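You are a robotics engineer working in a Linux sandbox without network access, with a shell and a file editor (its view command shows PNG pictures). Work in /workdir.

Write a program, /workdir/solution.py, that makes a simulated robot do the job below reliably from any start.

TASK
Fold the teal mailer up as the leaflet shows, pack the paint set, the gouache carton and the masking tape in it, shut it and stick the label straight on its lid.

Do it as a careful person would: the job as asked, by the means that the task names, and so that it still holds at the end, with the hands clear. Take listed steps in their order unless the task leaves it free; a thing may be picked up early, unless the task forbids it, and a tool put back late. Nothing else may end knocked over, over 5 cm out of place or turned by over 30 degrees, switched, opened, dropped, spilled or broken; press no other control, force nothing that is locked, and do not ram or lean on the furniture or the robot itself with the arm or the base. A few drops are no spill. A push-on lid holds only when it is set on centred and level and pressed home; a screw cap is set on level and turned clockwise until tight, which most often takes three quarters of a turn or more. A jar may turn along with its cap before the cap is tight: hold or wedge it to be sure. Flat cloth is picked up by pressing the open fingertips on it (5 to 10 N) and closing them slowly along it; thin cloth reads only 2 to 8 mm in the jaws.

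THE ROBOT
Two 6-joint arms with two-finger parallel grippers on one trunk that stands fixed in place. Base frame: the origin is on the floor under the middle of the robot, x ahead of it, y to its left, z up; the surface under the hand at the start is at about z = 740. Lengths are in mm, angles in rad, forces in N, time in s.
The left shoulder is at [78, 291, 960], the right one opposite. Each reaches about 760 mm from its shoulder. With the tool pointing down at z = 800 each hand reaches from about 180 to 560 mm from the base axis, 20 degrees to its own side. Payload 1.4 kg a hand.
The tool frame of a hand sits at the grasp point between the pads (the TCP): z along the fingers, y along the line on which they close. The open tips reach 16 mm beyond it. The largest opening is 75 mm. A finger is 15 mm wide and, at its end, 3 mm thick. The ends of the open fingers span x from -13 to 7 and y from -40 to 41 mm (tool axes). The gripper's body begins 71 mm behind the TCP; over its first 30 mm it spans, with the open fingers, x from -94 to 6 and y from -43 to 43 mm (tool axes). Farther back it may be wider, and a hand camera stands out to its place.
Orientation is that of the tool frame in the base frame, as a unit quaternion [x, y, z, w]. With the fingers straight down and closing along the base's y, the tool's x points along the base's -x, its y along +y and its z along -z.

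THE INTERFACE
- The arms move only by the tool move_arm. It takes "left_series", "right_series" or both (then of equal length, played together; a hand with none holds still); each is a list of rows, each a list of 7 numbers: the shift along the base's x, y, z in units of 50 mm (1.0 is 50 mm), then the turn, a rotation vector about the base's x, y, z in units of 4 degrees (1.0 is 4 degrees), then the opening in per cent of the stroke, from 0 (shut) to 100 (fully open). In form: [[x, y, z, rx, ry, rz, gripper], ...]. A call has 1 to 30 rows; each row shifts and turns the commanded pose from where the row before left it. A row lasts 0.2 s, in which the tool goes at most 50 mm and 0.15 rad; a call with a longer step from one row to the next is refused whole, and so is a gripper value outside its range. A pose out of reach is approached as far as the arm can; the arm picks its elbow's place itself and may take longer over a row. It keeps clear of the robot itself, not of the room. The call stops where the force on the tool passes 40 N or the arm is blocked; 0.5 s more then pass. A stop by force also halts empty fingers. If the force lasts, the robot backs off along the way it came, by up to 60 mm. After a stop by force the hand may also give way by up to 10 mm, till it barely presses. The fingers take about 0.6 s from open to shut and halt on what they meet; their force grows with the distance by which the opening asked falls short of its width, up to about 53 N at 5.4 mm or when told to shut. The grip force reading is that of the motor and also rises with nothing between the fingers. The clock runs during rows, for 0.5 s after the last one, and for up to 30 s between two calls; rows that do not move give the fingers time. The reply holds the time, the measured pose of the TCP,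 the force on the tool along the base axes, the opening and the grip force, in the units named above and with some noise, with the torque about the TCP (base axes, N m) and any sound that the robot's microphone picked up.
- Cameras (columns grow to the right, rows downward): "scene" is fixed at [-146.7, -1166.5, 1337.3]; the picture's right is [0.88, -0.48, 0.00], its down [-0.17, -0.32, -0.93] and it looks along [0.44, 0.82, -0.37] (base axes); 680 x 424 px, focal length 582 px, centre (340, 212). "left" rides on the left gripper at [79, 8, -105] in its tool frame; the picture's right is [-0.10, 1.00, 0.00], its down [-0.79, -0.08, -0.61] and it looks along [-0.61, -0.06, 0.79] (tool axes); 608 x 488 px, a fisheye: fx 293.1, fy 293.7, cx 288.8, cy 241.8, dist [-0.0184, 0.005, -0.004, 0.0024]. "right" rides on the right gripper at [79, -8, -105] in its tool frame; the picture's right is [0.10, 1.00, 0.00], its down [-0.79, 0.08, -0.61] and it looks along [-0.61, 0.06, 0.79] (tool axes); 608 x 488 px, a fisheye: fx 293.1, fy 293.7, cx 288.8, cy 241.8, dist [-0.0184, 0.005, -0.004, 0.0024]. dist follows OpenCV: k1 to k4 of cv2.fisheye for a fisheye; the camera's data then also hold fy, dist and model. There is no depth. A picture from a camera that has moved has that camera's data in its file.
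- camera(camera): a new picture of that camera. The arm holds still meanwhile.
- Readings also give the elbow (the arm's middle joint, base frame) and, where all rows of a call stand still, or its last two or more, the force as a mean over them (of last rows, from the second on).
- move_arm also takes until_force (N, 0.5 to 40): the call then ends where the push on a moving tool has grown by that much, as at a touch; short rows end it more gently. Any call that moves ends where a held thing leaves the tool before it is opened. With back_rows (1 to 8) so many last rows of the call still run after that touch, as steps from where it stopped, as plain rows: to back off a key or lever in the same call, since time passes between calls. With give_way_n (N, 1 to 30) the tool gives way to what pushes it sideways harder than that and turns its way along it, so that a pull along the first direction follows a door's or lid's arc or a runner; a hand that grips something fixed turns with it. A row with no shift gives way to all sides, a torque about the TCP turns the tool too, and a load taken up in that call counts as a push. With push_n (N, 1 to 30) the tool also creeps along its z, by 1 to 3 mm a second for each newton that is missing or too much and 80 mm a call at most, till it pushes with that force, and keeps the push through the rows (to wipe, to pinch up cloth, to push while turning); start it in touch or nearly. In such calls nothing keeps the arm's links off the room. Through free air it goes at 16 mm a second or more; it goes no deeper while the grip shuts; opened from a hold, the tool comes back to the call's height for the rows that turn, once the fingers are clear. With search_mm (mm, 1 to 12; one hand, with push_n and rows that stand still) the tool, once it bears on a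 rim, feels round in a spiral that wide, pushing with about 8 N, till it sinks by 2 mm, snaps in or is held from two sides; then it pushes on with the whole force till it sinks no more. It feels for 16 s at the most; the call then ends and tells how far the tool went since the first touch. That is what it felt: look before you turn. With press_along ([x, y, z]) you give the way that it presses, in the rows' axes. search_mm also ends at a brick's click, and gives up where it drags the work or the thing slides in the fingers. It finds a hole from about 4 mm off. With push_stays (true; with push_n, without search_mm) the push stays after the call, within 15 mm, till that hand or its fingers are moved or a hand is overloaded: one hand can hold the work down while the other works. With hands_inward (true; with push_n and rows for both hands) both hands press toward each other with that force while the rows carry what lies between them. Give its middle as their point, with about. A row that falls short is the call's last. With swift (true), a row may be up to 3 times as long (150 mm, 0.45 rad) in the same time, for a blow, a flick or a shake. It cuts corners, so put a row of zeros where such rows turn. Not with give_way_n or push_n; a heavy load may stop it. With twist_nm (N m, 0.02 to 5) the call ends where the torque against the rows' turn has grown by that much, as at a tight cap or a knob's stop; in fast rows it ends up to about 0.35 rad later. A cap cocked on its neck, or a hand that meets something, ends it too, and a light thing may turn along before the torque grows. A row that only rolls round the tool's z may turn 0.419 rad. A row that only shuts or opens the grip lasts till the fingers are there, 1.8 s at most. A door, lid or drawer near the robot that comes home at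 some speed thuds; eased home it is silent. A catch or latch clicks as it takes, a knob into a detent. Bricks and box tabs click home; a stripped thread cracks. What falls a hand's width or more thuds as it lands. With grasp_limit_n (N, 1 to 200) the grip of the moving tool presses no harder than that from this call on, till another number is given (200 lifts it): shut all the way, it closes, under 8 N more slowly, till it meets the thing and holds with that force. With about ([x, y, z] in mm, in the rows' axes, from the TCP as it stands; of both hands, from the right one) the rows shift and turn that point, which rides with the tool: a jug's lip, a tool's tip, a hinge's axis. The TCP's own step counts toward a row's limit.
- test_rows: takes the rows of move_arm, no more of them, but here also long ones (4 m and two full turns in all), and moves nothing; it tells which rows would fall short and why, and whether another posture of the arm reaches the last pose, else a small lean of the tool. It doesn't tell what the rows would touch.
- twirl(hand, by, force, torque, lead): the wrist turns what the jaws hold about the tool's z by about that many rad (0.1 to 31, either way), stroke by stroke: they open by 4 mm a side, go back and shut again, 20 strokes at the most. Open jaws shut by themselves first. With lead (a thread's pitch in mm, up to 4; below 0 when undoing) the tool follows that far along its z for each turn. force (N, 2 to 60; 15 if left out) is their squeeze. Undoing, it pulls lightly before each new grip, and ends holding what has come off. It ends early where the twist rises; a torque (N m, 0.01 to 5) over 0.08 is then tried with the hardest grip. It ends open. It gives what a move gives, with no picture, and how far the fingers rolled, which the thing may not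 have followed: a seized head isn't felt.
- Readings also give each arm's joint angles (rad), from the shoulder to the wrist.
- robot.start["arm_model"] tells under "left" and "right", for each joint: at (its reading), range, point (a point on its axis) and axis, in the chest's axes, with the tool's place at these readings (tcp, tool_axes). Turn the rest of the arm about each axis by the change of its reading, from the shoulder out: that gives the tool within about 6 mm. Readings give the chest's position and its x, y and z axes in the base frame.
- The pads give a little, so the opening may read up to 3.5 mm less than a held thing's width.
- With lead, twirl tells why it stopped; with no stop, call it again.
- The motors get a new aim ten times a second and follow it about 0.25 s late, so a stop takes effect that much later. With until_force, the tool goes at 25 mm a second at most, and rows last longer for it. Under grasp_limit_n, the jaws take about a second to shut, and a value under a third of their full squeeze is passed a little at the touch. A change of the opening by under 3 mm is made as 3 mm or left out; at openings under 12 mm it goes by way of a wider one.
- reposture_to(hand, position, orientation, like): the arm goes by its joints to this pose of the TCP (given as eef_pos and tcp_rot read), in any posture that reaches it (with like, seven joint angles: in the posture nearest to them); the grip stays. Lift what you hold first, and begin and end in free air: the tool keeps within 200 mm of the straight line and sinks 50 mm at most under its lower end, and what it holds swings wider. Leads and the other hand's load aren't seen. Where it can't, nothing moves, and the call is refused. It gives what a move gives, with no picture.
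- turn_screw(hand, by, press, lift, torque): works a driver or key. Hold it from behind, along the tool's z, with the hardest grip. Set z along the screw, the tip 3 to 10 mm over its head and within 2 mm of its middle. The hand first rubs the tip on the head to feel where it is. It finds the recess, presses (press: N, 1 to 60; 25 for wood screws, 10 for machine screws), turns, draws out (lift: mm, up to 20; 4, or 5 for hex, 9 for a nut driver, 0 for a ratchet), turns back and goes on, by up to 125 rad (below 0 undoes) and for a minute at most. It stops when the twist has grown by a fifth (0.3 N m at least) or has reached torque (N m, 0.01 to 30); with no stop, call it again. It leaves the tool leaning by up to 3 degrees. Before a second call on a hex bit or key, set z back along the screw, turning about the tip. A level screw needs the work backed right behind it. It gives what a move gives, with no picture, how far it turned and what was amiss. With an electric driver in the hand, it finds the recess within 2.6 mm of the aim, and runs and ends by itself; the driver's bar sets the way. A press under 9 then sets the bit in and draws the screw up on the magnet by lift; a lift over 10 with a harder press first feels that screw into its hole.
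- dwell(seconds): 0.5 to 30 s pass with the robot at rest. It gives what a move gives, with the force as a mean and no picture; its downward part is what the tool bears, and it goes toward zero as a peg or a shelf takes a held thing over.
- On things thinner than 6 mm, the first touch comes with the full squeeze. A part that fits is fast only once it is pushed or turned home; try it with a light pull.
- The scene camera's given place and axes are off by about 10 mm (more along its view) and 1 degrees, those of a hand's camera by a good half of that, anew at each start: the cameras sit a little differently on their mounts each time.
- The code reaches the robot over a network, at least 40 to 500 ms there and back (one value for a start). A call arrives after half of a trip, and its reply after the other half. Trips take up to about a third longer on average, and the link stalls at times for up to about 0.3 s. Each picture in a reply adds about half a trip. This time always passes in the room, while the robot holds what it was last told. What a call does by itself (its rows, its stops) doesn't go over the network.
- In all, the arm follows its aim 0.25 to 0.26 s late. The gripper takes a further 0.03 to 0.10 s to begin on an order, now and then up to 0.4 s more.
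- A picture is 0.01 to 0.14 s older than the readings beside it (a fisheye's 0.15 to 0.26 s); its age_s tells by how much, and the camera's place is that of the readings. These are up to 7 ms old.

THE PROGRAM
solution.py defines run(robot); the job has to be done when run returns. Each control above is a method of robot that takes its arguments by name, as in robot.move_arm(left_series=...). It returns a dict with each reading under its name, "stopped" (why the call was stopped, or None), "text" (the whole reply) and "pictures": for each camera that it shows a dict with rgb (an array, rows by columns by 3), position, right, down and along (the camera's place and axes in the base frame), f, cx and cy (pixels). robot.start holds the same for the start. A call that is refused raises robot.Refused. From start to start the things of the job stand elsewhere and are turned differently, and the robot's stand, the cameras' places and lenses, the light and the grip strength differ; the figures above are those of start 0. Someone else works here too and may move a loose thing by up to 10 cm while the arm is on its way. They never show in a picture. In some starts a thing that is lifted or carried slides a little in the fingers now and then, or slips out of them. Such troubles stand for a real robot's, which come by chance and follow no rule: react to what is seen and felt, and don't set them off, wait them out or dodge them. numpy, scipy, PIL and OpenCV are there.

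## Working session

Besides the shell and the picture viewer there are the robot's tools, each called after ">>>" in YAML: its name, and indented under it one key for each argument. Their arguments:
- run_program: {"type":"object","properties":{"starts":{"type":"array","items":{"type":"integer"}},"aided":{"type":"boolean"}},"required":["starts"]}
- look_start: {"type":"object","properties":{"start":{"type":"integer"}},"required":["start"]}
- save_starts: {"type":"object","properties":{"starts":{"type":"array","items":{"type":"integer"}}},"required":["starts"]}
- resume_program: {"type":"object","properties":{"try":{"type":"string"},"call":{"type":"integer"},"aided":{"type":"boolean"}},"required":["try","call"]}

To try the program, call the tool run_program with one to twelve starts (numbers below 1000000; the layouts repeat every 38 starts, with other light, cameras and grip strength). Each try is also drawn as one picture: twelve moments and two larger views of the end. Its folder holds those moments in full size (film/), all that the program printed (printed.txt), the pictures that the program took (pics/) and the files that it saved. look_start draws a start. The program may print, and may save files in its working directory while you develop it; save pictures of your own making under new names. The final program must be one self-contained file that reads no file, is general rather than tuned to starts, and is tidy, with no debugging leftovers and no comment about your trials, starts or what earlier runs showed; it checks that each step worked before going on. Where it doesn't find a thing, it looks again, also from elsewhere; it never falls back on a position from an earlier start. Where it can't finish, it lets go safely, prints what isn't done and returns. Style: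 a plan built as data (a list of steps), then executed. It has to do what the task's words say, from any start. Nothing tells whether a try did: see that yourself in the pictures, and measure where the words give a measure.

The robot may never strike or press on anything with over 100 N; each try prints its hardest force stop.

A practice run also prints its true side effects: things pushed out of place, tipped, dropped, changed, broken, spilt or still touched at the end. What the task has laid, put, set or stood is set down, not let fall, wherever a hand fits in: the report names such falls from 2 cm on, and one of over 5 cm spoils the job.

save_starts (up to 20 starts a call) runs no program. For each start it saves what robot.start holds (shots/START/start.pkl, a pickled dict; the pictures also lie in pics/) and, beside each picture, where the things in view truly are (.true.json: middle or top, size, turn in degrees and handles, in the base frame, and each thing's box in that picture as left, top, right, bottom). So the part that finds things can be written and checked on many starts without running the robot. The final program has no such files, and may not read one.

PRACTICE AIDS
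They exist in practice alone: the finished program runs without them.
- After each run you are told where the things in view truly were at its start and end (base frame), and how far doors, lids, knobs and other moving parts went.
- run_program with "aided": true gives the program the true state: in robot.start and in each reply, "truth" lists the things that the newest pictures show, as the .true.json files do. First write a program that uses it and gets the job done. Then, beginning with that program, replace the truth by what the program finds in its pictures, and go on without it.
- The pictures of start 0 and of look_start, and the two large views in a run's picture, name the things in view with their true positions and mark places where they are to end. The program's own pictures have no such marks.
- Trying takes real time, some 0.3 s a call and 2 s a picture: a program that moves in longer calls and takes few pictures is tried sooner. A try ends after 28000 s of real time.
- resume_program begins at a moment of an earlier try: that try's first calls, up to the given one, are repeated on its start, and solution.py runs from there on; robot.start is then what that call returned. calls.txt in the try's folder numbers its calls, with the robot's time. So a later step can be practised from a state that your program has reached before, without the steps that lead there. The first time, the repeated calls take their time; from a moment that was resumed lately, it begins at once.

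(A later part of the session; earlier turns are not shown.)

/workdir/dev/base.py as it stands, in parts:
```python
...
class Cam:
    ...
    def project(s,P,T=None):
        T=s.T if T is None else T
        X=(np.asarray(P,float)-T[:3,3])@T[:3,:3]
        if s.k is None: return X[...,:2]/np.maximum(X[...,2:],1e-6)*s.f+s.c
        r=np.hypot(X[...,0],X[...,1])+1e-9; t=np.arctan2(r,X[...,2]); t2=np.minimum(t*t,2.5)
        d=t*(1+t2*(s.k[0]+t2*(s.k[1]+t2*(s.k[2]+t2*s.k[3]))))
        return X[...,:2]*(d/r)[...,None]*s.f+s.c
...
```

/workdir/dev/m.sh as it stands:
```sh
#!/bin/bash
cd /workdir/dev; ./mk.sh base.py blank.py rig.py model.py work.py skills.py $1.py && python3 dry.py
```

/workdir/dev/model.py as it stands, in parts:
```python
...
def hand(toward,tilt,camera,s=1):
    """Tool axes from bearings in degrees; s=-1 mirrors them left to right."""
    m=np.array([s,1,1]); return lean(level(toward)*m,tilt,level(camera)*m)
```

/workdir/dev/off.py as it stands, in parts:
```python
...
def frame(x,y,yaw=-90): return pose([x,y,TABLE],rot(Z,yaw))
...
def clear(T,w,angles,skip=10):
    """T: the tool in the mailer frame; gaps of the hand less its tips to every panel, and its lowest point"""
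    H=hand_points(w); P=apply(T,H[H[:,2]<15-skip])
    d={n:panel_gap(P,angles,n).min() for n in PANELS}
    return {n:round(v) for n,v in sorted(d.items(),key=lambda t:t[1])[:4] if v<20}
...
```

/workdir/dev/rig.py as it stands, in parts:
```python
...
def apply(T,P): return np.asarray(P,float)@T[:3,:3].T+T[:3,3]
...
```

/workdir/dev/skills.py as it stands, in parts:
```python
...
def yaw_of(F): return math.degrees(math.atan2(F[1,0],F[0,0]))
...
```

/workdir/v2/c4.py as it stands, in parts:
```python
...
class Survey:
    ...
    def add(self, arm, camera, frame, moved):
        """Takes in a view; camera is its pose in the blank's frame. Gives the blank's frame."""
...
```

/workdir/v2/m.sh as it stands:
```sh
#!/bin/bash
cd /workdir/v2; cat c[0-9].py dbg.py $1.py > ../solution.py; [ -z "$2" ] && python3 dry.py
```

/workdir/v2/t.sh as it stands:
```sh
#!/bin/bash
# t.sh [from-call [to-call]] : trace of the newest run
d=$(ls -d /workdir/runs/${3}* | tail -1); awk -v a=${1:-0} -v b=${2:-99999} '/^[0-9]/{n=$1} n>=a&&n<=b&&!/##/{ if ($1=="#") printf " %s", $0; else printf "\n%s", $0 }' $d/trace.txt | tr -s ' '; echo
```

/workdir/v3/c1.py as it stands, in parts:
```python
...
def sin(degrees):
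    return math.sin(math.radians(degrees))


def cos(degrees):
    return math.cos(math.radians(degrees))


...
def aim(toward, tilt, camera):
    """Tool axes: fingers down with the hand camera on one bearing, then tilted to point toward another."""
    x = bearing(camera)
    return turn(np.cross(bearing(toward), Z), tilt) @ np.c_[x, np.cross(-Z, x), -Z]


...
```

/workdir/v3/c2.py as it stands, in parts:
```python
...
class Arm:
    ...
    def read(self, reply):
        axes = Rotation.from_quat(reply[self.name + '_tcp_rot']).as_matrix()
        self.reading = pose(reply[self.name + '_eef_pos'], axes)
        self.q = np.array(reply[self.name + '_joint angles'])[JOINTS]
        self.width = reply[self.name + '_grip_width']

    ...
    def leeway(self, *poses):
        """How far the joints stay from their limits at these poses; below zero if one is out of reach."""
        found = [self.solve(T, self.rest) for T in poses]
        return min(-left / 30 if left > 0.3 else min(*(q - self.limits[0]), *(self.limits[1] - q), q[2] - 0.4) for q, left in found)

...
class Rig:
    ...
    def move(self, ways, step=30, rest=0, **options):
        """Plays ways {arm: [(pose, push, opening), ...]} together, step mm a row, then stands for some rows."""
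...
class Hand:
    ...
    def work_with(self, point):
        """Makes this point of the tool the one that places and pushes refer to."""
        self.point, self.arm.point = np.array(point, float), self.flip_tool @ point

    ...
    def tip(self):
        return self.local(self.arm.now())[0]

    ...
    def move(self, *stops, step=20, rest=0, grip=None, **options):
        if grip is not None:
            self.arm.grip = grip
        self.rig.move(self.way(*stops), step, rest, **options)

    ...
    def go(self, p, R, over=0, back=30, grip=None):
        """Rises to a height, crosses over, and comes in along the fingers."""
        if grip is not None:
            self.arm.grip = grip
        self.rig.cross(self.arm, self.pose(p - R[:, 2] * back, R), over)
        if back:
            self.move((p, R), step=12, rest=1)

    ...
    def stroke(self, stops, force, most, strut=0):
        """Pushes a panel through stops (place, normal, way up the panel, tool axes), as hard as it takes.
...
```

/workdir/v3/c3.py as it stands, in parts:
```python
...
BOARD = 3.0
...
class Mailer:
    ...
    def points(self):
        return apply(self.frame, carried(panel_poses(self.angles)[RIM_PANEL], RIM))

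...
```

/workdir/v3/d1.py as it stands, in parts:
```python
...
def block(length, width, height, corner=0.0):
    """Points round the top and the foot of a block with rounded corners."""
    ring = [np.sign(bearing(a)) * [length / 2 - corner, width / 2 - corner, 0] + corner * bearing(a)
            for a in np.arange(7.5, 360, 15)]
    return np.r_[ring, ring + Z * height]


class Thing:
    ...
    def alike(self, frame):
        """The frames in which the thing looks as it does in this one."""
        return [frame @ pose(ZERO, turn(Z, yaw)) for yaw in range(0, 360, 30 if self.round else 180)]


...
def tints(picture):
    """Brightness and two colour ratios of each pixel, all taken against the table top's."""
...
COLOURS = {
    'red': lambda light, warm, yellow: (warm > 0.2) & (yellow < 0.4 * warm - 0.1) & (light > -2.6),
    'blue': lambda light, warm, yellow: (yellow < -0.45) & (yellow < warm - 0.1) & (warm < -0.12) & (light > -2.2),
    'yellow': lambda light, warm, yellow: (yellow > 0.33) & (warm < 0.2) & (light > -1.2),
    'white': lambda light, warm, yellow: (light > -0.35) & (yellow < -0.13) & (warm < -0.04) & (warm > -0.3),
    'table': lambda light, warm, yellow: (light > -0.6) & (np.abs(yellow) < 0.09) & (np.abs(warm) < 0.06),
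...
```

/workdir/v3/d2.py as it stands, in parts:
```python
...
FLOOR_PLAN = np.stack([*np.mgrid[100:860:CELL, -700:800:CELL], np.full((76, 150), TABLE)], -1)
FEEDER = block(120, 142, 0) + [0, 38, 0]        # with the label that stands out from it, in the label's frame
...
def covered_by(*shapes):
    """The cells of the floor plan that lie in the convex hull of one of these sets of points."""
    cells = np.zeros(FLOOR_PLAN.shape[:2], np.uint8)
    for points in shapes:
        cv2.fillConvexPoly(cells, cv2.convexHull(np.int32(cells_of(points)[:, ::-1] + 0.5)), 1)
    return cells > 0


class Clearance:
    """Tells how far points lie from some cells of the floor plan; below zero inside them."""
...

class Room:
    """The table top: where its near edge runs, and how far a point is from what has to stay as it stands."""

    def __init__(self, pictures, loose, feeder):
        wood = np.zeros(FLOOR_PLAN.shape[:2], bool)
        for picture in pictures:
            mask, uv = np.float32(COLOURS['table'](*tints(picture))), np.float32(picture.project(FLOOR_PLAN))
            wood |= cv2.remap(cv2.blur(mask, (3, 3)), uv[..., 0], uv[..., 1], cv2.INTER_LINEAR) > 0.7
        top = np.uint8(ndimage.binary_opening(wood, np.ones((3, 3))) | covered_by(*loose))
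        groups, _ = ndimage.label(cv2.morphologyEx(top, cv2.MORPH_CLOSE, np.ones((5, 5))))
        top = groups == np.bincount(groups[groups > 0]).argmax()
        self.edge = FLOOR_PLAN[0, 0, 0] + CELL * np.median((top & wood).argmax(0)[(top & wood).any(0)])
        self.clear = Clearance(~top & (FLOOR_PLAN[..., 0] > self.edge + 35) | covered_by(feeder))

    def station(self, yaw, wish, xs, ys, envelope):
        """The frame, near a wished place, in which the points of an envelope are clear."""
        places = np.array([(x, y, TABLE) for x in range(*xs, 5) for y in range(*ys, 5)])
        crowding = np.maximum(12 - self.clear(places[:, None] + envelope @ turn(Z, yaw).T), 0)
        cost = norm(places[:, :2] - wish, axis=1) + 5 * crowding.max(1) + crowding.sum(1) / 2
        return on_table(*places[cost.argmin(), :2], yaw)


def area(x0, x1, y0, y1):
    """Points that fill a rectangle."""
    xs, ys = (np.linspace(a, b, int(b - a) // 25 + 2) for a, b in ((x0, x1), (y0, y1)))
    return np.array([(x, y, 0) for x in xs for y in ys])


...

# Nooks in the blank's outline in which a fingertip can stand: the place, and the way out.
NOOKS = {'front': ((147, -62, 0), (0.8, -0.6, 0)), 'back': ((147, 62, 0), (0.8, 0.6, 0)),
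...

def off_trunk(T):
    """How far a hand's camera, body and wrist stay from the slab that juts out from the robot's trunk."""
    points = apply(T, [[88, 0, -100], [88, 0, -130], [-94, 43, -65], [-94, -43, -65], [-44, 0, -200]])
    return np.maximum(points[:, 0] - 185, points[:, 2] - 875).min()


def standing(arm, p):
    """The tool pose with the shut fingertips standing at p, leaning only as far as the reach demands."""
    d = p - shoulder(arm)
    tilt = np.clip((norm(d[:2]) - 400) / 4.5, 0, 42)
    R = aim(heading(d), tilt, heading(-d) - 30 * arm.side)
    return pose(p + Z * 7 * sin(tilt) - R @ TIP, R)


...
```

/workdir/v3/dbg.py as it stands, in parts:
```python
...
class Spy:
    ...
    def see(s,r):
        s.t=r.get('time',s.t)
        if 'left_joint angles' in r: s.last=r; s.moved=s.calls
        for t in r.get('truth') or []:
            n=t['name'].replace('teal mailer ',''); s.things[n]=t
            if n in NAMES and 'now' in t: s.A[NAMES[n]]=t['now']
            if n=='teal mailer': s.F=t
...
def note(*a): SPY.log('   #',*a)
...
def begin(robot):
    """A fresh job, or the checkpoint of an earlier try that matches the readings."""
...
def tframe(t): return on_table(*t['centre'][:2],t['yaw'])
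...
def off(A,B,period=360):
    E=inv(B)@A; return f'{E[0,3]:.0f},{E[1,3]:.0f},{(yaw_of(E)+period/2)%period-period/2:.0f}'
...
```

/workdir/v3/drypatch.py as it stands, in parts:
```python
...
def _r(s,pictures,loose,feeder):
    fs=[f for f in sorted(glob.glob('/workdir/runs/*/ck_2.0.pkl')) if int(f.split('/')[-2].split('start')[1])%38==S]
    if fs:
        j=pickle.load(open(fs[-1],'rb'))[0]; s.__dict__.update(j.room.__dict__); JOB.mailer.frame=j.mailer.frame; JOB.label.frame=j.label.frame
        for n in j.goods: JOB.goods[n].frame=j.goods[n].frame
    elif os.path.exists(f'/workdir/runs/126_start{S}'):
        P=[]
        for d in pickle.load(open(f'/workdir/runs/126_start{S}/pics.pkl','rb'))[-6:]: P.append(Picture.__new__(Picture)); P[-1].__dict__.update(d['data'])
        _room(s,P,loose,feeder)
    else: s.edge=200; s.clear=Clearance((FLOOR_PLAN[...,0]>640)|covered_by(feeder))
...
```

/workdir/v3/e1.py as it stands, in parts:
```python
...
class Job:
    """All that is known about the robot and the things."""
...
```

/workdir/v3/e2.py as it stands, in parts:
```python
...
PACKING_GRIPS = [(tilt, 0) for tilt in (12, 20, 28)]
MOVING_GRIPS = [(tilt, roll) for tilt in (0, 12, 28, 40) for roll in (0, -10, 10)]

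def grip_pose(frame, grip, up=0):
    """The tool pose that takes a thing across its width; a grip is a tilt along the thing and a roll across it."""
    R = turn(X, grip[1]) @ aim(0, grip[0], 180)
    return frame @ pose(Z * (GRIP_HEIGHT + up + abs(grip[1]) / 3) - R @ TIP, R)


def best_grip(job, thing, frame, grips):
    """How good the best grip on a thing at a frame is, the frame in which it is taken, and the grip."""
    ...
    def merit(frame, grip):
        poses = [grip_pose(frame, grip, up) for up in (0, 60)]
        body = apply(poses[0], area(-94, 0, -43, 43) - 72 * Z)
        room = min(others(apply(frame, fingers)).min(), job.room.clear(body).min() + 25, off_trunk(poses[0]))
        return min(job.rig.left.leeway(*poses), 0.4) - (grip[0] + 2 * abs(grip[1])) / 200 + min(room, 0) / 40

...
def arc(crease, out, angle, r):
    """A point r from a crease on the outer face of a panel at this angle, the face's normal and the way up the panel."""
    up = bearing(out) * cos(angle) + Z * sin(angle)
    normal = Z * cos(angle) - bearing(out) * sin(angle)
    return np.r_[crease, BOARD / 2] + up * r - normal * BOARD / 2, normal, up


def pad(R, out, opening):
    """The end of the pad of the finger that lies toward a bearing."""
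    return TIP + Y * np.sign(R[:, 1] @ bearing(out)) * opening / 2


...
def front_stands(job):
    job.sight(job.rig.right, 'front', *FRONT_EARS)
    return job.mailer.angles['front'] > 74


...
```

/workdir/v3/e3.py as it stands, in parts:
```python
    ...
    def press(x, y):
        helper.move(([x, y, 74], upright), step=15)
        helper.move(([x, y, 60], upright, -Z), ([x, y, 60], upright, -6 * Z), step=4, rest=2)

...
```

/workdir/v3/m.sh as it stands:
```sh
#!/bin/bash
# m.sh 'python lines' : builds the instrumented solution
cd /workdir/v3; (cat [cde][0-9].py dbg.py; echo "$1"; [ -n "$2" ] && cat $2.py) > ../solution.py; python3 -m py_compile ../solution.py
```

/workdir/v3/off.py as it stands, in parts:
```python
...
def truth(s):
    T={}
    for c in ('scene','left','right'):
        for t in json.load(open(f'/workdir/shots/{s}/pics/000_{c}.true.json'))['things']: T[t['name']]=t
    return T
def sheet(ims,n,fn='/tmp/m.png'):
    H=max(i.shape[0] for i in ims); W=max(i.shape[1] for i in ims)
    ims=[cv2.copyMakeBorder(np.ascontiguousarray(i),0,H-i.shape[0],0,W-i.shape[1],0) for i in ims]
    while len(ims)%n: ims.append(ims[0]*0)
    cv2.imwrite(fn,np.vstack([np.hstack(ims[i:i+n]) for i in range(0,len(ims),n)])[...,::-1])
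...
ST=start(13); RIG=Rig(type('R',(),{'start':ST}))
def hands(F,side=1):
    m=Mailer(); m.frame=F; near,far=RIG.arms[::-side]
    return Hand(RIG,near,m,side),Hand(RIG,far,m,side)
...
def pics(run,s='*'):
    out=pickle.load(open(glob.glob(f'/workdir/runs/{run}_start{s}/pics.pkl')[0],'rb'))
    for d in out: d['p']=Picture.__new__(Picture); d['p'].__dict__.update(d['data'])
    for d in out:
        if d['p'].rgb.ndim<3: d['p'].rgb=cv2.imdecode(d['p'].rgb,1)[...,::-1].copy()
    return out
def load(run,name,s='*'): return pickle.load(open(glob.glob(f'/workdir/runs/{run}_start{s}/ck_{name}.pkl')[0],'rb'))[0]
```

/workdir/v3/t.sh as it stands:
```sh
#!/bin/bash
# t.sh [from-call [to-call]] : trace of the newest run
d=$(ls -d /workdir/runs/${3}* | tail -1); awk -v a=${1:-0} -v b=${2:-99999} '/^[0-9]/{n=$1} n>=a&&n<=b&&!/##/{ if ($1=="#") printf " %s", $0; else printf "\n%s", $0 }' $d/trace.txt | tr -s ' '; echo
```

```bash
cd /workdir/v3; cat > /tmp/a.py <<'E'
exec(open('/workdir/v3/off.py').read())
hit,free=pickle.load(open('/tmp/hit.pkl','rb'))
def pts(p): return np.r_[[(x,y,z) for x in np.linspace(-94,6,3) for y in (-43,0,43) for z in (p[3],-95)],[(x,y,p[4]) for x in (30,60,p[5]) for y in (-p[6],p[6])],[(-44+34*cos(a),34*sin(a),z) for a in range(0,360,60) for z in (-140,-190)]]
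def dist(T,p,P):
    Q=apply(T,P); d=np.c_[Q[:,0]-p[0],abs(Q[:,1])-p[1],Q[:,2]-p[2]]
    return (norm(np.maximum(d,0),axis=1)+np.minimum(d.max(1),0)).min()
def res(p):
    P=pts(p); return np.r_[[max(dist(T,p,P)-p[7],0) for T in hit],[min(dist(T,p,P)-p[7],0)*.5 for T in free]]
p=least_squares(res,[150,400,850,-60,-110,92,15,25],loss='soft_l1',f_scale=3,diff_step=1e-2).x; print(p); r=res(p); print(np.percentile(r[:len(hit)],[50,80,90,95,99,100]),np.percentile(r[len(hit):]*2,[0,1,5,10,20,50]))
P=pts(p)
for T,x in zip(hit,r):
    if x>8: 
        Q=apply(T,P); print(round(x),T[:3,3].round(),T[:3,2].round(2),T[:3,0].round(2),apply(T,[91,0,-118]).round())
E
python3 /tmp/a.py
```

```text
[ 154.8  424.9  873.4  -19.5 -133.5   84.2    0.    20. ]
[ 0.   0.8  3.9  6.  33.8 65. ] [-25.2 -19.8 -12.1  -9.6  -5.5   0. ]
9 [154. 531. 762.] [ 0.  0. -1.] [-0.7  0.8  0. ] [ 94. 599. 880.]
25 [217. 290. 843.] [ 0.  0. -1.] [-1.   0.3  0. ] [129. 314. 961.]
37 [245. 286. 869.] [ 0.4 -0.3 -0.9] [-0.8 -0.6 -0.2] [128. 263. 959.]
8 [196. 219. 822.] [ 0.  0. -1.] [-1.   0.2  0. ] [106. 234. 940.]
10 [147. 498. 762.] [ 0.1 -0.  -1. ] [-1.   0.1 -0.1] [ 49. 503. 874.]
20 [217. 318. 837.] [ 0.  0. -1.] [-0.9 -0.4  0. ] [133. 283. 955.]
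15 [189. 382. 889.] [ 0.  0. -1.] [0. 1. 0.] [ 193.  473. 1007.]
10 [259.  71. 817.] [ 0.3 -0.2 -0.9] [ 0.3  1.  -0.1] [253. 176. 922.]
9 [203. 479. 762.] [ 0.  0. -1.] [-0.4  0.9  0. ] [163. 561. 880.]
25 [203. 344. 875.] [ 0.  0. -1.] [-1.  -0.1 -0. ] [112. 336. 993.]
65 [266. 286. 876.] [ 0.4  0.  -0.9] [-0.9 -0.1 -0.4] [133. 276. 941.]
33 [210. 271. 881.] [ 0.  0. -1.] [-1.  -0.1  0. ] [119. 264. 999.]
39 [238. 338. 863.] [ 0.2  0.4 -0.9] [-0.9 -0.3 -0.3] [135. 262. 940.]
```

```bash
cd /workdir/v3; python3 - <<'E'
import re
s=open('d2.py').read()
a=s.index('def off_trunk'); b=s.index('def standing')
s=s[:a]+'''def off_trunk(T):
    """How far a hand's camera, body and wrist stay from the slab that juts out from the trunk, and from the shoulders on it."""
    hull = [[88, 0, -102], [88, 0, -130], [45, 0, -115], *(area(-94, 6, -43, 43) - 65 * Z), *(area(-74, -14, -30, 30) - 170 * Z)]
    x, y, z = apply(T, hull).T
    slab = np.max([x - 182, abs(y) - 450, z - 890], axis=0)
    return min(*slab, *np.maximum(np.hypot(x - 78, abs(y) - 291) - 75, z - 1010))


'''+s[b:]
open('d2.py','w').write(s)
E
cat > /tmp/a.py <<'E'
exec(open('/workdir/v3/off.py').read())
hit,free=pickle.load(open('/tmp/hit.pkl','rb'))
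print(np.percentile([off_trunk(T) for T in hit],[1,10,30,50,80,90,95,99,100]))
for T in hit:
    if off_trunk(T)>0: print(round(off_trunk(T)),T[:3,3].round(),T[:3,2].round(2),T[:3,0].round(2))
J=load('138','2.0',33); t=J.goods['masking tape']; t0=time.time()
m,F,grip=best_grip(J,t,t.frame,MOVING_GRIPS); print(m,F[:3,3],yaw_of(F),grip,off_trunk(grip_pose(F,grip)),time.time()-t0)
for g in MOVING_GRIPS+[(-10,0),(-20,0),(0,20),(0,-20)]:
    print(g,[(round(yaw_of(F)),round(off_trunk(grip_pose(F,g))),round(J.rig.left.leeway(*[grip_pose(F,g,u) for u in (0,60)]),2)) for F in t.alike(t.frame) if off_trunk(grip_pose(F,g))>-12])
for s in range(38):
    T=truth(s); print([(s,n[:5],*np.round(T[n]['centre'][:2]).astype(int).tolist(),round(T[n]['yaw'])) for n in ('paint set','gouache carton','masking tape') if T[n]['centre'][0]<275] or '',end='')
E
python3 /tmp/a.py; cat d1.py
```

```text
[-33.4 -26.  -16.3  -9.3  -3.9   0.3  15.9  31.3  42.6]
33 [182.  72. 858.] [ 0.  0. -1.] [-0.9 -0.5  0. ]
30 [182.  46. 855.] [ 0.  0. -1.] [-0.9  0.4  0. ]
16 [203. 153. 841.] [ 0.  0. -1.] [-0.2 -1.   0. ]
25 [168. 422. 850.] [ 0.  0. -1.] [-1.   0.1  0. ]
3 [224.  28. 829.] [ 0. -0. -1.] [ 0.3  0.9 -0. ]
3 [147. 498. 762.] [ 0.1 -0.  -1. ] [-1.   0.1 -0.1]
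5 [210. 363. 830.] [ 0.  0. -1.] [-0. -1.  0.]
10 [168. 198. 856.] [ 0.  0. -1.] [-1.   0.1  0. ]
26 [196. 417. 877.] [ 0.2 -0.2 -1. ] [ 0.4 -0.9  0.2]
26 [189. 199. 851.] [ 0.  0. -1.] [-0.9 -0.5  0. ]
37 [189.  -3. 862.] [ 0.  0. -1.] [-0.8 -0.6  0. ]
1 [224. 299. 826.] [ 0.  0. -1.] [ 0.3 -0.9  0. ]
0 [196. 163. 882.] [ 0.6  0.3 -0.7] [-0.4  0.9  0.1]
4 [196. 313. 865.] [ 0.  0. -1.] [-0.6  0.8  0. ]
31 [182. 148. 857.] [ 0.  0. -1.] [-0.9  0.5  0. ]
17 [196. 414. 852.] [ 0.1 -0.2 -1. ] [-0.6 -0.8  0.1]
4 [210. 249. 829.] [ 0.  0. -1.] [-0.3 -0.9  0. ]
5 [210. 248. 834.] [ 0.1  0.1 -1. ] [-0.1 -1.  -0.1]
21 [203. 390. 850.] [ 0.  0. -1.] [-0.3 -0.9  0. ]
8 [182. 431. 833.] [ 0.  0. -1.] [-0.9  0.4  0. ]
19 [189. 108. 844.] [ 0.  0. -1.] [-0.9  0.5  0. ]
2 [175. 150. 827.] [ 0.  0. -1.] [-1.  -0.2  0. ]
12 [203.  14. 837.] [ 0.  0. -1.] [-0.6  0.8  0. ]
17 [154. 447. 850.] [ 0.3  0.1 -0.9] [-0.9 -0.3 -0.4]
43 [168. 145. 868.] [ 0.  0. -1.] [-1.  -0.1  0. ]
4 [147. 439. 841.] [ 0.  0. -1.] [-0.6 -0.8  0. ]
14 [217. 204. 839.] [ 0.  0. -1.] [0.3 1.  0. ]
22 [203. 420. 847.] [ 0.  0. -1.] [-0.4  0.9  0. ]
27 [175. -19. 887.] [ 0.1 -0.5 -0.9] [-0.9 -0.3  0.1]
0.22309632907819793 [207.5 274.9 740. ] -59.81413718670031 (0, -10) -3.076146836872084 2.0369300842285156
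(0, 0) []
(0, -10) [(-90, -3, np.float64(0.38)), (-60, -3, np.float64(0.41))]
(0, 10) [(60, -3, np.float64(0.4)), (90, -3, np.float64(0.34))]
(12, 0) []
(12, -10) [(-90, -4, np.float64(0.35))]
(12, 10) [(90, -3, np.float64(0.36))]
(28, 0) []
(28, -10) [(-90, -5, np.float64(0.3))]
(28, 10) [(90, -5, np.float64(0.09))]
(40, 0) [(-180, 6, np.float64(-1.21))]
(40, -10) [(-180, 6, np.float64(-0.91)), (-150, -2, np.float64(-0.62)), (-120, -3, np.float64(-0.31)), (-90, -7, np.float64(0.04))]
(40, 10) [(90, -7, np.float64(-0.14)), (120, -3, np.float64(-0.45)), (150, -2, np.float64(-0.75)), (-180, 6, np.float64(-1.01))]
(-10, 0) [(60, -9, np.float64(0.35)), (-60, -9, np.float64(0.42))]
(-20, 0) [(0, -2, np.float64(0.67)), (30, -2, np.float64(0.6)), (60, -2, np.float64(0.47)), (-60, -2, np.float64(0.56)), (-30, -2, np.float64(0.65))]
(0, 20) [(60, 10, np.float64(0.55)), (90, 12, np.float64(0.51))]
(0, -20) [(-90, 12, np.float64(0.54)), (-60, 10, np.float64(0.55))]
[(3, 'maski', 255, -8, 12)][(4, 'paint', 234, 280, -54)][(7, 'gouac', 268, 199, -84)][(8, 'paint', 210, 134, -29)][(18, 'maski', 245, 200, 40)][(20, 'paint', 265, 227, -32), (20, 'maski', 258, 104, 178)][(21, 'paint', 273, 151, 30)][(23, 'paint', 267, 387, -119)][(25, 'paint', 268, 50, -64)][(33, 'maski', 209, 277, 74)][(36, 'paint', 272, 299, 71)]

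# ---------------------------------------------------------------- the other things

def block(length, width, height, corner=0.0):
    """Points round the top and the foot of a block with rounded corners."""
    ring = [np.sign(bearing(a)) * [length / 2 - corner, width / 2 - corner, 0] + corner * bearing(a)
            for a in np.arange(7.5, 360, 15)]
    return np.r_[ring, ring + Z * height]


class Thing:
    """A small rigid thing: its shape, its colour and where it is taken to be."""

    def __init__(self, name, size, corner, colour, squeeze=0):
        self.name, self.size, self.colour, self.squeeze = name, np.array(size, float), colour, squeeze
        self.points, self.round, self.frame = block(*size, corner), corner == size[0] / 2, None

    def alike(self, frame):
        """The frames in which the thing looks as it does in this one."""
        return [frame @ pose(ZERO, turn(Z, yaw)) for yaw in range(0, 360, 30 if self.round else 180)]


class Place:
    """A frame for a hand to work in."""

    def __init__(self, frame):
        self.frame = frame


def tints(picture):
    """Brightness and two colour ratios of each pixel, all taken against the table top's."""
    rgb = cv2.GaussianBlur(picture.rgb, (0, 0), 0.6).astype(np.float32) + 6
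    r, g, b = np.moveaxis(rgb, -1, 0)
    layers = np.log(np.stack([g, r / g, g / b]))
    wood = (r > 1.15 * b) & (r > g) & (g > b)
    wood &= g >= np.percentile(g[wood], 60) if wood.any() else False
    return layers - (np.median(layers[:, wood], 1) if wood.any() else np.array([5.3, 0.15, 0.28]))[:, None, None]


COLOURS = {
    'red': lambda light, warm, yellow: (warm > 0.2) & (yellow < 0.4 * warm - 0.1) & (light > -2.6),
    'blue': lambda light, warm, yellow: (yellow < -0.45) & (yellow < warm - 0.1) & (warm < -0.12) & (light > -2.2),
    'yellow': lambda light, warm, yellow: (yellow > 0.33) & (warm < 0.2) & (light > -1.2),
    'white': lambda light, warm, yellow: (light > -0.35) & (yellow < -0.13) & (warm < -0.04) & (warm > -0.3),
    'table': lambda light, warm, yellow: (light > -0.6) & (np.abs(yellow) < 0.09) & (np.abs(warm) < 0.06),
}
COMPASS = np.array([bearing(a)[:2] for a in range(0, 360, 10)]).T


def patches(picture, colour):
    """The convex outlines of a picture's patches of one colour, also with the blur and the glare that adjoin them."""
    light, warm, yellow = layers = tints(picture)
    mask = np.uint8(COLOURS[colour](*layers))
    if colour == 'white':
        mask = cv2.morphologyEx(mask, cv2.MORPH_OPEN, np.ones((3, 3)))
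    tinted = ((np.abs(yellow) > 0.17) | (np.abs(warm) > 0.14)) & (light > -2.2) & ~is_teal(picture.rgb)
    _, groups = cv2.connectedComponents(cv2.dilate(mask, np.ones((5, 5))))
    found = [(groups == k) & (mask > 0) for k in np.nonzero(np.bincount(groups[mask > 0]) > 30)[0]]
    if colour != 'white':
        found += [ndimage.binary_dilation(patch, iterations=n, mask=tinted) for patch in found for n in (8, 70)]
    return [cv2.convexHull(cv2.findNonZero(np.uint8(patch)))[:, 0].astype(float) for patch in found]


def fit_outline(picture, hull, points, frame, spread=(1e3, 1e3, 0, 0, 0, 1e3)):
    """Moves a frame, within a spread along and about its axes, till the points fill a hull; also gives the misfit in mm."""
    seen = (hull @ COMPASS).max(0)
    scale = norm(frame[:3, 3] - picture.pose[:3, 3]) / picture.focal[0]

    def misfit(x):
        shown = (picture.project(apply(nudged(frame, x[:6] * np.sign(spread)), points)) @ COMPASS).max(0)
        return np.r_[shown - seen + x[6], x / np.r_[np.maximum(spread, 1e-2), 0.7]]

    x = least_squares(misfit, np.zeros(7), loss='soft_l1', max_nfev=15).x
    fit = least_squares(misfit, x, loss='cauchy', max_nfev=10)
    return nudged(frame, fit.x[:6] * np.sign(spread)), np.abs(fit.fun[:len(seen)] - fit.x[6] / 2).mean() * scale


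def find_thing(picture, thing, level, within):
    """The frame of a thing that lies at a height, at a place which passes a test; None if it is not to be seen."""
    best = (2.5, None)
    for hull in patches(picture, thing.colour):
        top = picture.on_level(hull, TABLE + level + thing.size[2] * 0.7)
        (x, y), sides, yaw = cv2.minAreaRect(np.float32(top[:, :2]))
        if 0.7 < max(sides) / thing.size[0] < 2 and within(x, y):
            for angle in [0] if thing.round else (yaw, yaw + 90):
                frame, misfit = fit_outline(picture, hull, thing.points, shifted(on_table(x, y, angle), Z * level))
                best = min(best, (misfit, frame), key=lambda b: b[0])
    return best[1]
```

```bash
cd /workdir/v3; python3 - <<'E'
s=open('d2.py').read()
s=s.replace('''    hull = [[88, 0, -102], [88, 0, -130], [45, 0, -115], *(area(-94, 6, -43, 43) - 65 * Z), *(area(-74, -14, -30, 30) - 170 * Z)]
    x, y, z = apply(T, hull).T
''','''    x, y, z = apply(T, HULL).T
''').replace('''"""How far a hand's camera, body and wrist stay from''','''"""How far a hand stays from''')
s=s.replace('''# Nooks in''','''# Points on a hand, in its tool frame: the camera, the open fingers, the body and the wrist.
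HULL = np.r_[[[88, 0, -102], [88, 0, -130], [45, 0, -115]], area(-15, 6, -45, 45),
             area(-94, 6, -43, 43) - 65 * Z, area(-74, -14, -30, 30) - 170 * Z]

# Nooks in''')
open('d2.py','w').write(s)
s=open('e2.py').read()
s=s.replace("for tilt in (0, 12, 28, 40) for roll","for tilt in (-32, -24, 0, 12, 28, 40) for roll")
s=s.replace("job.room.clear(body).min() + 25, off_trunk(poses[0]))","job.room.clear(body).min() + 25, *[4 * off_trunk(T) - 20 for T in poses])")
s=s.replace("(grip[0] + 2 * abs(grip[1])) / 200","(abs(grip[0]) + 2 * abs(grip[1])) / 200")
open('e2.py','w').write(s)
E
cat > /tmp/a.py <<'E'
exec(open('/workdir/v3/off.py').read())
hit,free=pickle.load(open('/tmp/hit.pkl','rb'))
print(np.percentile([off_trunk(T) for T in hit],[1,10,30,50,80,90,95,99,100]))
J=load('138','2.0',33); J.room.clear=Clearance(FLOOR_PLAN[...,0]>800)
for s in range(38):
    T=truth(s)
    for n,t in J.goods.items(): t.frame=tframe(T[n])
    for n,t in J.goods.items():
        if t.frame[0,3]<275:
            m,F,grip=best_grip(J,t,t.frame,MOVING_GRIPS); print(s,n[:5],round(m,2),round(yaw_of(F)),grip,round(off_trunk(grip_pose(F,grip))),end='; ')
ims=[]
for s in 25,0:
    J=load('138','2.0',s); f=J.room.clear.field; im=np.zeros(f.shape+(3,),np.uint8); im[f>0]=(200,170,120); im[(f>0)&(J.work_area.field<0)]=(120,200,200); im[FLOOR_PLAN[...,0]<J.room.edge]//=2
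    J2=load('138','3.0',s)
    for t in J2.goods.values(): im[covered_by(apply(t.frame,t.points))]=(255,0,0); print(t.name,t.frame[:2,3])
    for t in J.goods.values(): im[covered_by(apply(t.frame,t.points))]=(0,0,255)
    ims.append(cv2.resize(im[::-1,::-1],None,fx=4,fy=4,interpolation=0)); print(J.room.edge)
P=pics('138',25); ims+=[[d for d in P if d['call']>=52][i]['p'].rgb for i in (0,1)]; print([d['call'] for d in P][20:32])
sheet(ims,2)
E
python3 /tmp/a.py
```

```text
[-33.4 -26.  -21.6 -14.   -7.7  -5.   -3.4  -2.    2.1]
3 maski 0.4 42 (0, 0) 6; 4 paint 0.3 -54 (0, -10) 14; 7 gouac 0.4 -84 (0, 0) 40; 8 paint 0.22 -29 (-32, 0) 7; 18 maski 0.4 70 (0, 0) 18; 20 paint 0.4 -32 (0, 0) 7; 20 maski 0.4 -92 (0, 0) 30; 21 paint 0.4 30 (0, 0) 13; 23 paint 0.4 61 (0, 0) 41; 25 paint 0.4 -64 (0, 0) 42; 33 maski 0.24 -16 (-32, 0) 13; 36 paint 0.4 71 (0, 0) 45; gouache carton [338.5 362.8]
paint set [460.5 378.9]
masking tape [500. 460.]
210.0
gouache carton [518.3 379.1]
paint set [399.5 379.6]
masking tape [633.  223.4]
310.0
[44, 46, 48, 51, 53, 55, 57, 59, 69, 71, 81, 83]
```

View /tmp/m.png

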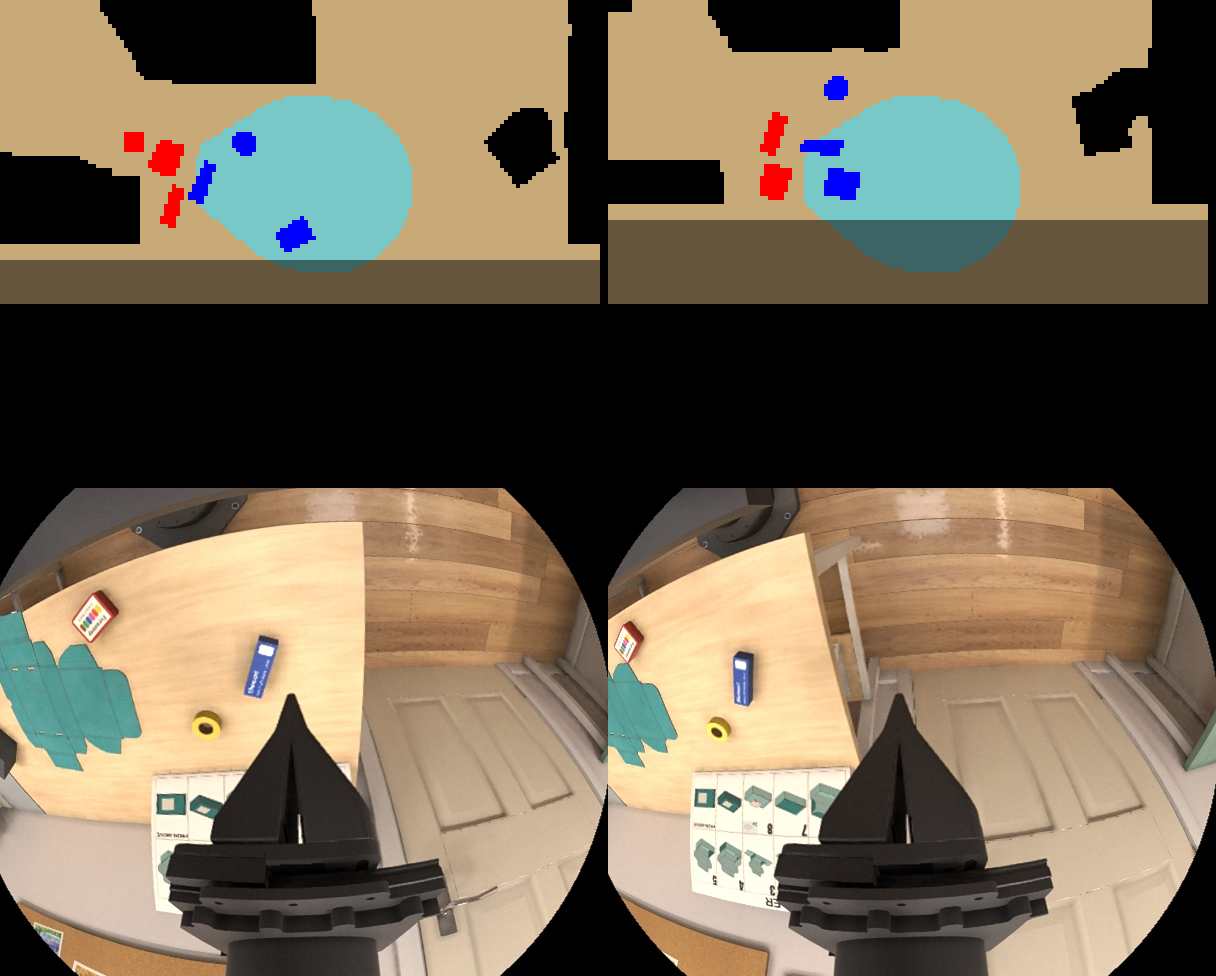

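```bash
cd /workdir/v3; python3 - <<'E'
s=open('d2.py').read()
a=s.index('class Room'); b=s.index('    def station')
s=s[:a]+'''def bare_top(picture, known):
    """The cells that show the table's colour in a picture, with no step in brightness between them and some known cells."""
    layers, uv = tints(picture), np.float32(picture.project(FLOOR_PLAN))
    even = cv2.morphologyEx(cv2.blur(layers[0], (3, 3)), cv2.MORPH_GRADIENT, np.ones((3, 3))) < 0.07
    groups, _ = ndimage.label(ndimage.binary_opening(COLOURS['table'](*layers) & even, np.ones((3, 3))))
    cells = cv2.remap(np.uint16(groups), uv[..., 0], uv[..., 1], cv2.INTER_NEAREST)
    return np.isin(cells, 1 + np.nonzero(np.bincount(cells[known])[1:] > 5)[0])


class Room:
    """The table top: where its near edge runs, and how far a point is from its other edges and from what has to stay."""

    def __init__(self, pictures, loose, feeder):
        wood = np.any([bare_top(picture, covered_by(*loose, feeder)) for picture in pictures], axis=0)
        top = cv2.morphologyEx(np.uint8(wood | covered_by(*loose)), cv2.MORPH_CLOSE, np.ones((5, 5))) > 0
        x, y, _ = np.moveaxis(FLOOR_PLAN, -1, 0)
        self.edge = np.median(x[wood.argmax(0), 0][wood.any(0)])
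        ends = np.where(top | (y < 0), 999, y).min(1)[abs(x[:, 0] - self.edge - 150) < 110]
        self.clear = Clearance(~top & (x > self.edge + 35) | (y > np.percentile(ends, 30)) | covered_by(feeder))

'''+s[b:]
open('d2.py','w').write(s)
E
cat > room.py <<'E'
exec(open('/workdir/v3/off.py').read())
ims=[]; seen=set()
for f in sorted(glob.glob('/workdir/runs/*/ck_2.0.pkl')+glob.glob('/workdir/runs/126*/pics.pkl'))[::-1]:
    r,s=f.split('/')[-2].split('_start')
    if int(s) in seen or int(r)<int(sys.argv[1]): continue
    seen.add(int(s)); P=pics(r,s); J=Job(type('R',(),{'start':ST})); T=truth(int(s)%38)
    if r=='126':
        P=P[-6:]; J.mailer.frame=tframe(T['teal mailer'])
        for t in [*J.goods.values(),J.label]: t.frame=tframe(T[t.name])
    else:
        c={l.split()[0]:int(l.split()[1]) for l in open(f.replace('ck_2.0.pkl','cks.txt'))}; J=load(r,'2.0',s); P=[d for d in P if c['1.0']+1<d['call']<=c['2.0']+1]
    R=Room([d['p'] for d in P],[J.mailer.points()]+[apply(t.frame,block(*t.size+30)) for t in J.goods.values()],apply(J.label.frame,FEEDER))
    im=np.zeros(R.clear.field.shape+(3,),np.uint8); im[R.clear.field>0]=(200,170,120); im[FLOOR_PLAN[...,0]<R.edge]//=2
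    for t in J.goods.values(): im[covered_by(apply(t.frame,t.points))]=(0,0,255)
    im=cv2.resize(im[::-1,::-1],None,fx=2,fy=2,interpolation=0); cv2.putText(im,s,(140,80),0,.6,(255,0,0),2); ims.append(np.pad(im,((0,3),(0,3),(0,0)),constant_values=255))
sheet(ims,4)
E
python3 room.py 0
```

```text
(no output)
```

View /tmp/m.png

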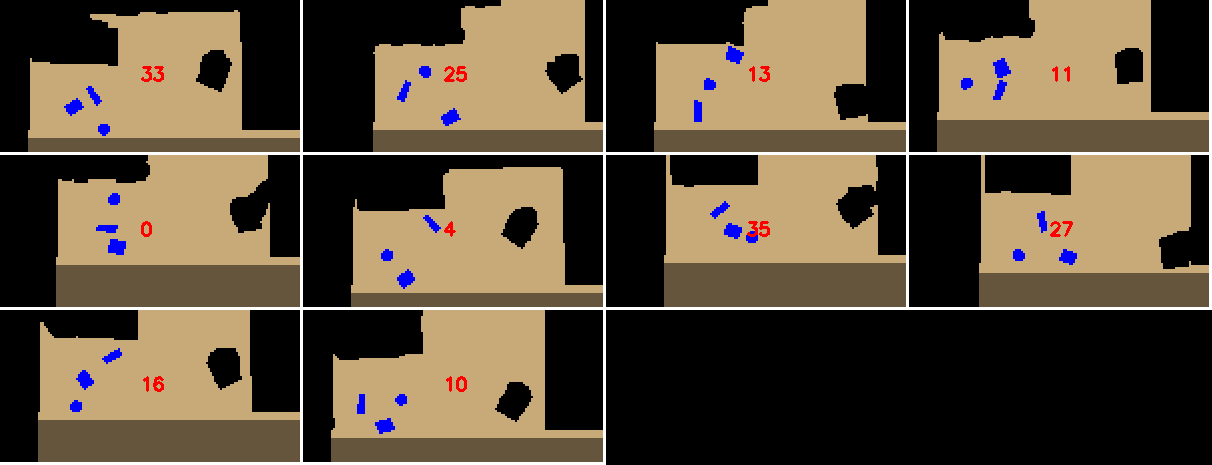

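```bash
cd /workdir/v3; cat > x1.py <<'E'
def experiment(robot):
    begin(robot); job=JOB
    front_stands(job)
    (hand, holder), crease = job.hands(1), (-26, -56.5)
    holder.press((-26, 18, BOARD), aim(270, 50, 180), (0, -5, -25))
    for push,tilt,down in (7,9,3),(10,9,3),(14,9,6),(7,20,5),(10,20,5),(14,9,3),(5,9,4):
        R=aim(90,tilt,180); edge,_,n=arc(crease,270,0,54.5); note('TRY',push,tilt,down)
        hand.work_with(pad(R,270,45))
        hand.go(edge+n*10+Z*10,R,20,grip=45,back=0)
        hand.move((edge+n*9,R,-down*Z),(edge,R,-3*n-down*Z),(edge,R,-push*n-down*Z),step=4,rest=1)
        hand.work_with(hand.point+R.T@(edge-hand.tip()))
        st=hand.stroke([(*arc(crease,270,a,54.5),R) for a in (6,11,15,15,15,15,15,15,15,15,15,15)],2.3,7,push)
        p=hand.tip(); hand.move((p,R),(p+Z*15*(not st),R),(edge+n*30+Z*25,R))
E
./m.sh '' x1
```

```text
(no output)
```

>>> resume_program:
  try: "138_start0"
  call: 147
  aided: true

```text
start 0: the program ran to its end; ended at 538 s after 101 calls; force stops 0; side effects: pc mailer is still touched; picture: runs/141_start0/film.png
truly, at the start (base frame, mm): teal mailer middle [474.0, -78.0, 741.0], turned -129.0 degrees; paint set middle [401.0, 197.0, 750.0], turned 83.0 degrees; teal mailer inside top [477.0, -80.0, 743.0], turned -129.0 degrees; gouache carton middle [494.0, 246.0, 751.0], turned 84.0 degrees; masking tape middle [643.0, 205.0, 749.0], turned 25.0 degrees; label middle [513.0, -452.0, 815.0], turned -80.0 degrees; teal mailer right front ear middle [338.0, -115.0, 741.0], turned to -0.0 degrees (shut 90.0, open 0.0); teal mailer right wall top middle [379.0, -196.0, 741.0], turned to 0.0 degrees (shut 90.0, open 0.0); teal mailer right inner wall middle [360.0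, -220.0, 741.0], turned to 0.0 degrees (shut 90.0, open 0.0); teal mailer right outer wall middle [399.0, -172.0, 741.0], turned to -0.0 degrees (shut 90.0, open 0.0); teal mailer front wall middle [409.0, -25.0, 741.0], turned to 0.0 degrees (shut 90.0, open 0.0); teal mailer right back ear middle [467.0, -219.0, 741.0], turned to 0.0 degrees (shut 90.0, open 0.0); teal mailer back wall middle [540.0, -130.0, 741.0], turned to -0.0 degrees (shut 90.0, open 0.0); teal mailer left front ear middle [482.0, 64.0, 741.0], turned to -0.0 degrees (shut 90.0, open 0.0); teal mailer right lid wing middle [541.0, -262.0, 741.0], turned to 0.0 degrees (shut 90.0, open 0.0); teal mailer left outer wall middle [550.0, 17.0, 741.0], turned to -0.0 degrees (shut 90.0, open 0.0)
truly, at the end (base frame, mm): teal mailer middle [384.0, -23.0, 741.0], turned -1.0 degrees; paint set middle [402.0, 372.0, 750.0], turned -18.0 degrees; teal mailer inside top [384.0, -19.0, 743.0], turned -1.0 degrees; gouache carton middle [522.0, 371.0, 751.0], turned -21.0 degrees; masking tape middle [643.0, 205.0, 749.0], turned 25.0 degrees; label middle [513.0, -452.0, 815.0], turned -80.0 degrees; teal mailer front wall middle [382.0, -106.0, 748.0], turned to 12.8 degrees (shut 90.0, open 0.0); teal mailer back wall middle [385.0, 61.0, 742.0], turned to 0.0 degrees (shut 90.0, open 0.0); teal mailer left outer wall middle [263.0, -21.0, 741.0], turned to -0.8 degrees (shut 90.0, open 0.0); teal mailer left front ear middle [268.0, -103.0, 747.0], turned to -0.0 degrees (shut 90.0, open 0.0); teal mailer left back ear middle [270.0, 61.0, 742.0], turned to 0.0 degrees (shut 90.0, open 0.0); teal mailer left wall top middle [232.0, -21.0, 741.0], turned to 0.2 degrees (shut 90.0, open 0.0); teal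 mailer lid middle [386.0, 143.0, 742.0], turned to -0.0 degrees (shut 90.0, open 0.0); teal mailer right front ear middle [497.0, -107.0, 747.0], turned to 0.0 degrees (shut 90.0, open 0.0); teal mailer right outer wall middle [505.0, -25.0, 742.0], turned to 0.0 degrees (shut 90.0, open 0.0); teal mailer right back ear middle [500.0, 58.0, 742.0], turned to 0.1 degrees (shut 90.0, open 0.0)
truly, parts that move: teal mailer right front ear turns from 90 (shut) to 0 (open) degrees: -0 at the start, -0 to 0.1 on the way, 0 at the end; teal mailer right wall top turns from 90 (shut) to 0 (open) degrees: 0 at the start, 0 to 0.1 on the way, 0.1 at the end; teal mailer right inner wall turns from 90 (shut) to 0 (open) degrees: 0 at the start, 0 to 0 on the way, 0 at the end; teal mailer right outer wall turns from 90 (shut) to 0 (open) degrees: -0 at the start, -0 to 0.6 on the way, 0 at the end; teal mailer front wall turns from 90 (shut) to 0 (open) degrees: 0 at the start, 0 to 27.3 on the way, 12.8 at the end; teal mailer right back ear turns from 90 (shut) to 0 (open) degrees: 0 at the start, 0 to 0.1 on the way, 0.1 at the end; teal mailer back wall turns from 90 (shut) to 0 (open) degrees: -0 at the start, -0 to -0 on the way, 0 at the end; teal mailer left front ear turns from 90 (shut) to 0 (open) degrees: -0 at the start, -0 to 0.1 on the way, -0 at the end
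resume 138_start0 4.0 0.0
END 248 t538 fr=13 Ol=-1 @=(384,-23,741,-1,0) paint=11,395,-17,z10,t0 gouac=131,396,-20,z11,t0 maski=255,232,26,z9,t0 label=136,-427,-79,z75,t0
```

```bash
cd /workdir/v3; ./t.sh 150 400 | sed 's/ w4[0-9]//; s/R -2[0-9],//' | awk '{ $1=""; printf "%s;", $0} /TRY/{print ""}' | cut -c1-900
```

```text
; L -25,16,17 e1,-2,3 w0 |; L -22,16,11 e4,-2,8 f-0,-5,-25 w0 | @=(383,-23,741,-1,0) # TRY 7 9 3;
 -120,11 e1,1,1 |; -109,2 e1,2,2 f0,7,-3 |; -111,5 e-1,-1,-1 f0,7,2 | fr=6; -111,9 e-1,-1,-2 f0,7,1 | fr=10; -111,12 e-1,-1,-2 f0,8,1 | fr=13; R -10,-62,32 e16,48,18 f0,8,2 | fr=0; -141,26 e2,0,1 | @=(383,-24,741,-1,0) # TRY 10 9 3;
 -121,11 e-0,-0,1 |; -109,2 e2,2,2 f0,10,-3 |; -111,6 e-0,-0,0 f0,10,1 | fr=6; -112,7 e-1,-1,-3 f0,10,0 | fr=8; -110,13 e-0,-1,-2 f0,11,1 | fr=13; -111,14 e-0,-1,-0 f0,11,2 | fr=14; -111,14 e-0,-1,-0 f0,11,2 | fr=15; -111,14 e-0,-1,-0 f0,11,2 |; -110,14 e-1,-0,-0 f0,11,2 |; -110,14 e-1,-1,-0 f0,11,2 |; -110,14 e-1,-1,-0 f0,11,2 |; -110,15 e0,-1,1 f0,11,2 | fr=17; -110,15 e-1,-1,1 f0,11,2 |; -110,15 e-1,-1,1 f0,11,1 | @=(383,-23,741,-1,0); -141,25 e2,-0,0 | fr=3 @=(383,-24,741,-1,0) # TRY 14 9 6;
 -122,11 e0,-1,1 |; -109,2 e1,2,2 f0,14,-6 |; -111,7 e-1,0,1 f0,14,1 | fr=11; -111,8 e-1,-1,-3 f0,14,-1 | fr=13 @=(383,-23,741,-1,0); -109,13 e-0,0,-2 f0,14,-1 | fr=17; -108,14 e-1,1,-0 f0,14,-0 | fr=19; -108,15 e-1,1,1 f0,14,-0 | fr=21; -108,16 e-1,1,1 f0,14,-0 |; -108,15 e-1,1,1 f0,14,-1 |; -108,15 e-1,1,0 f0,14,-1 |; -108,15 e-1,1,1 f0,14,-1 | fr=20; -108,14 e-1,1,0 f0,14,-1 |; -108,14 e-1,1,0 f0,14,-2 |; -109,13 e-2,1,-1 f0,14,-2 | fr=19; -141,26 e2,0,1 | fr=8 # TRY 7 20 5;
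 -121,12 e2,0,2 |; -106,3 e4,5,3 f0,7,-5 | fr=7; -110,7 e-1,0,2 f0,7,2 | fr=15; -109,11 e-1,1,1 f0,7,0 | fr=19; -110,11 e-1,-0,-3 f0,7,-1 | fr=20; -109,14 e-1,1,-0 f0,7,1 | fr=22; -108,14 e-1,1,-0 f0,8,1 |; -109,14 e-1,1,-0 f0,8,1 | fr=23; -109,14 e-2,1,-0 f0,8,1 |; -108,15 e-1,2,1 f0,8,2 | fr=24; -108,15 e-1,2,1 f0,8,2 |; -108,15 e-1,2,1 f0,8,1 |; -108,15 e-1,2,1 f0,8,1 |; -108,15 e-1,2,1 f0,7,1 |; -141,26 e2,-0,1 | fr=10 # TRY 10 20 5;
 -122,11 e2,-1,1 |; -105,2 e3,6,2 f0,10,-5 | fr=9; -109,9 e-0,2,3 f0,10,1 | fr=19 @=(384,-23,741,-1,0); -109,11 e0,1,0 f0,10,-1 | fr=21; -108,12 e0,1,-2 f0,10,-2 | fr=23; -107,14 e-1,2,-0 f0,10,-1 | fr=25; -106,16 e0,3,1 f0,10,-1 | fr=27; -106,16 e1,3,1 f0,10,-1 |; -107,14 e0,2,0 f0,10,-1 | fr=26; -107,14 e-1,3,0 f0,10,-1 |; -107,14 e-1,3,-0 f0,10,-1 |; -107,15 e0,3,1 f0,10,-1 | fr=27; -107,15 e-1,3,1 f0,10,-1 |; -107,15 e-1,3,1 f0,10,-1 |; -142,27 e2,-1,2 | fr=12 # TRY 14 9 3;
 -121,11 e0,-0,1 |; -107,3 e3,4,3 f0,14,-3 | fr=11; -108,11 e-1,3,5 f0,14,1 | fr=23; -108,11 e-2,2,1 f0,14,-2 | fr=24; -108,12 e-2,2,-2 f0,14,-4 |; -106,15 e-1,4,1 f0,14,-3 | fr=27; -106,14 e-2,3,-0 f0,14,-3 |; -106,14 e-1,4,0 f0,14,-3 |; -106,14 e-1,4,0 f0,14,-3 |; -106,14 e-1,4,0 f0,14,-3 |; -106,14 e-1,4,0 f0,14,-3 |; -106,14 e-1,4,0 f0,14,-3 |; -106,14 e-1,4,0 f0,14,-3 |; -106,14 e-2,3,-0 f0,14,-3 |; -141,26 e2,-0,1 | fr=13 # TRY 5 9 4;
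 -122,11 e0,-1,1 |; -106,3 e4,5,3 f0,5,-4 | fr=10; -110,8 e-1,1,3 f0,5,2 | fr=19; -108,11 e-0,2,0 f0,5,0 | fr=21; -109,11 e-1,1,-3 f0,5,-0 | fr=23; -107,15 e-1,3,1 f0,5,1 | fr=27; -107,15 e-1,3,1 f0,5,1 | fr=26; -108,15 e-1,2,0 f0,5,0 |; -108,15 e-1,2,0 f0,5,0 |; -107,14 e-1,2,-0 f0,5,-0 |; -108,14 e-1,2,-0 f0,5,0 |; -107,14 e-0,2,0 f0,5,0 |; -107,14 e-0,2,0 f0,5,0 |; -108,14 e-1,2,-0 f0,5,0 |; -141,26 e1,-0,1 | fr=13;
```

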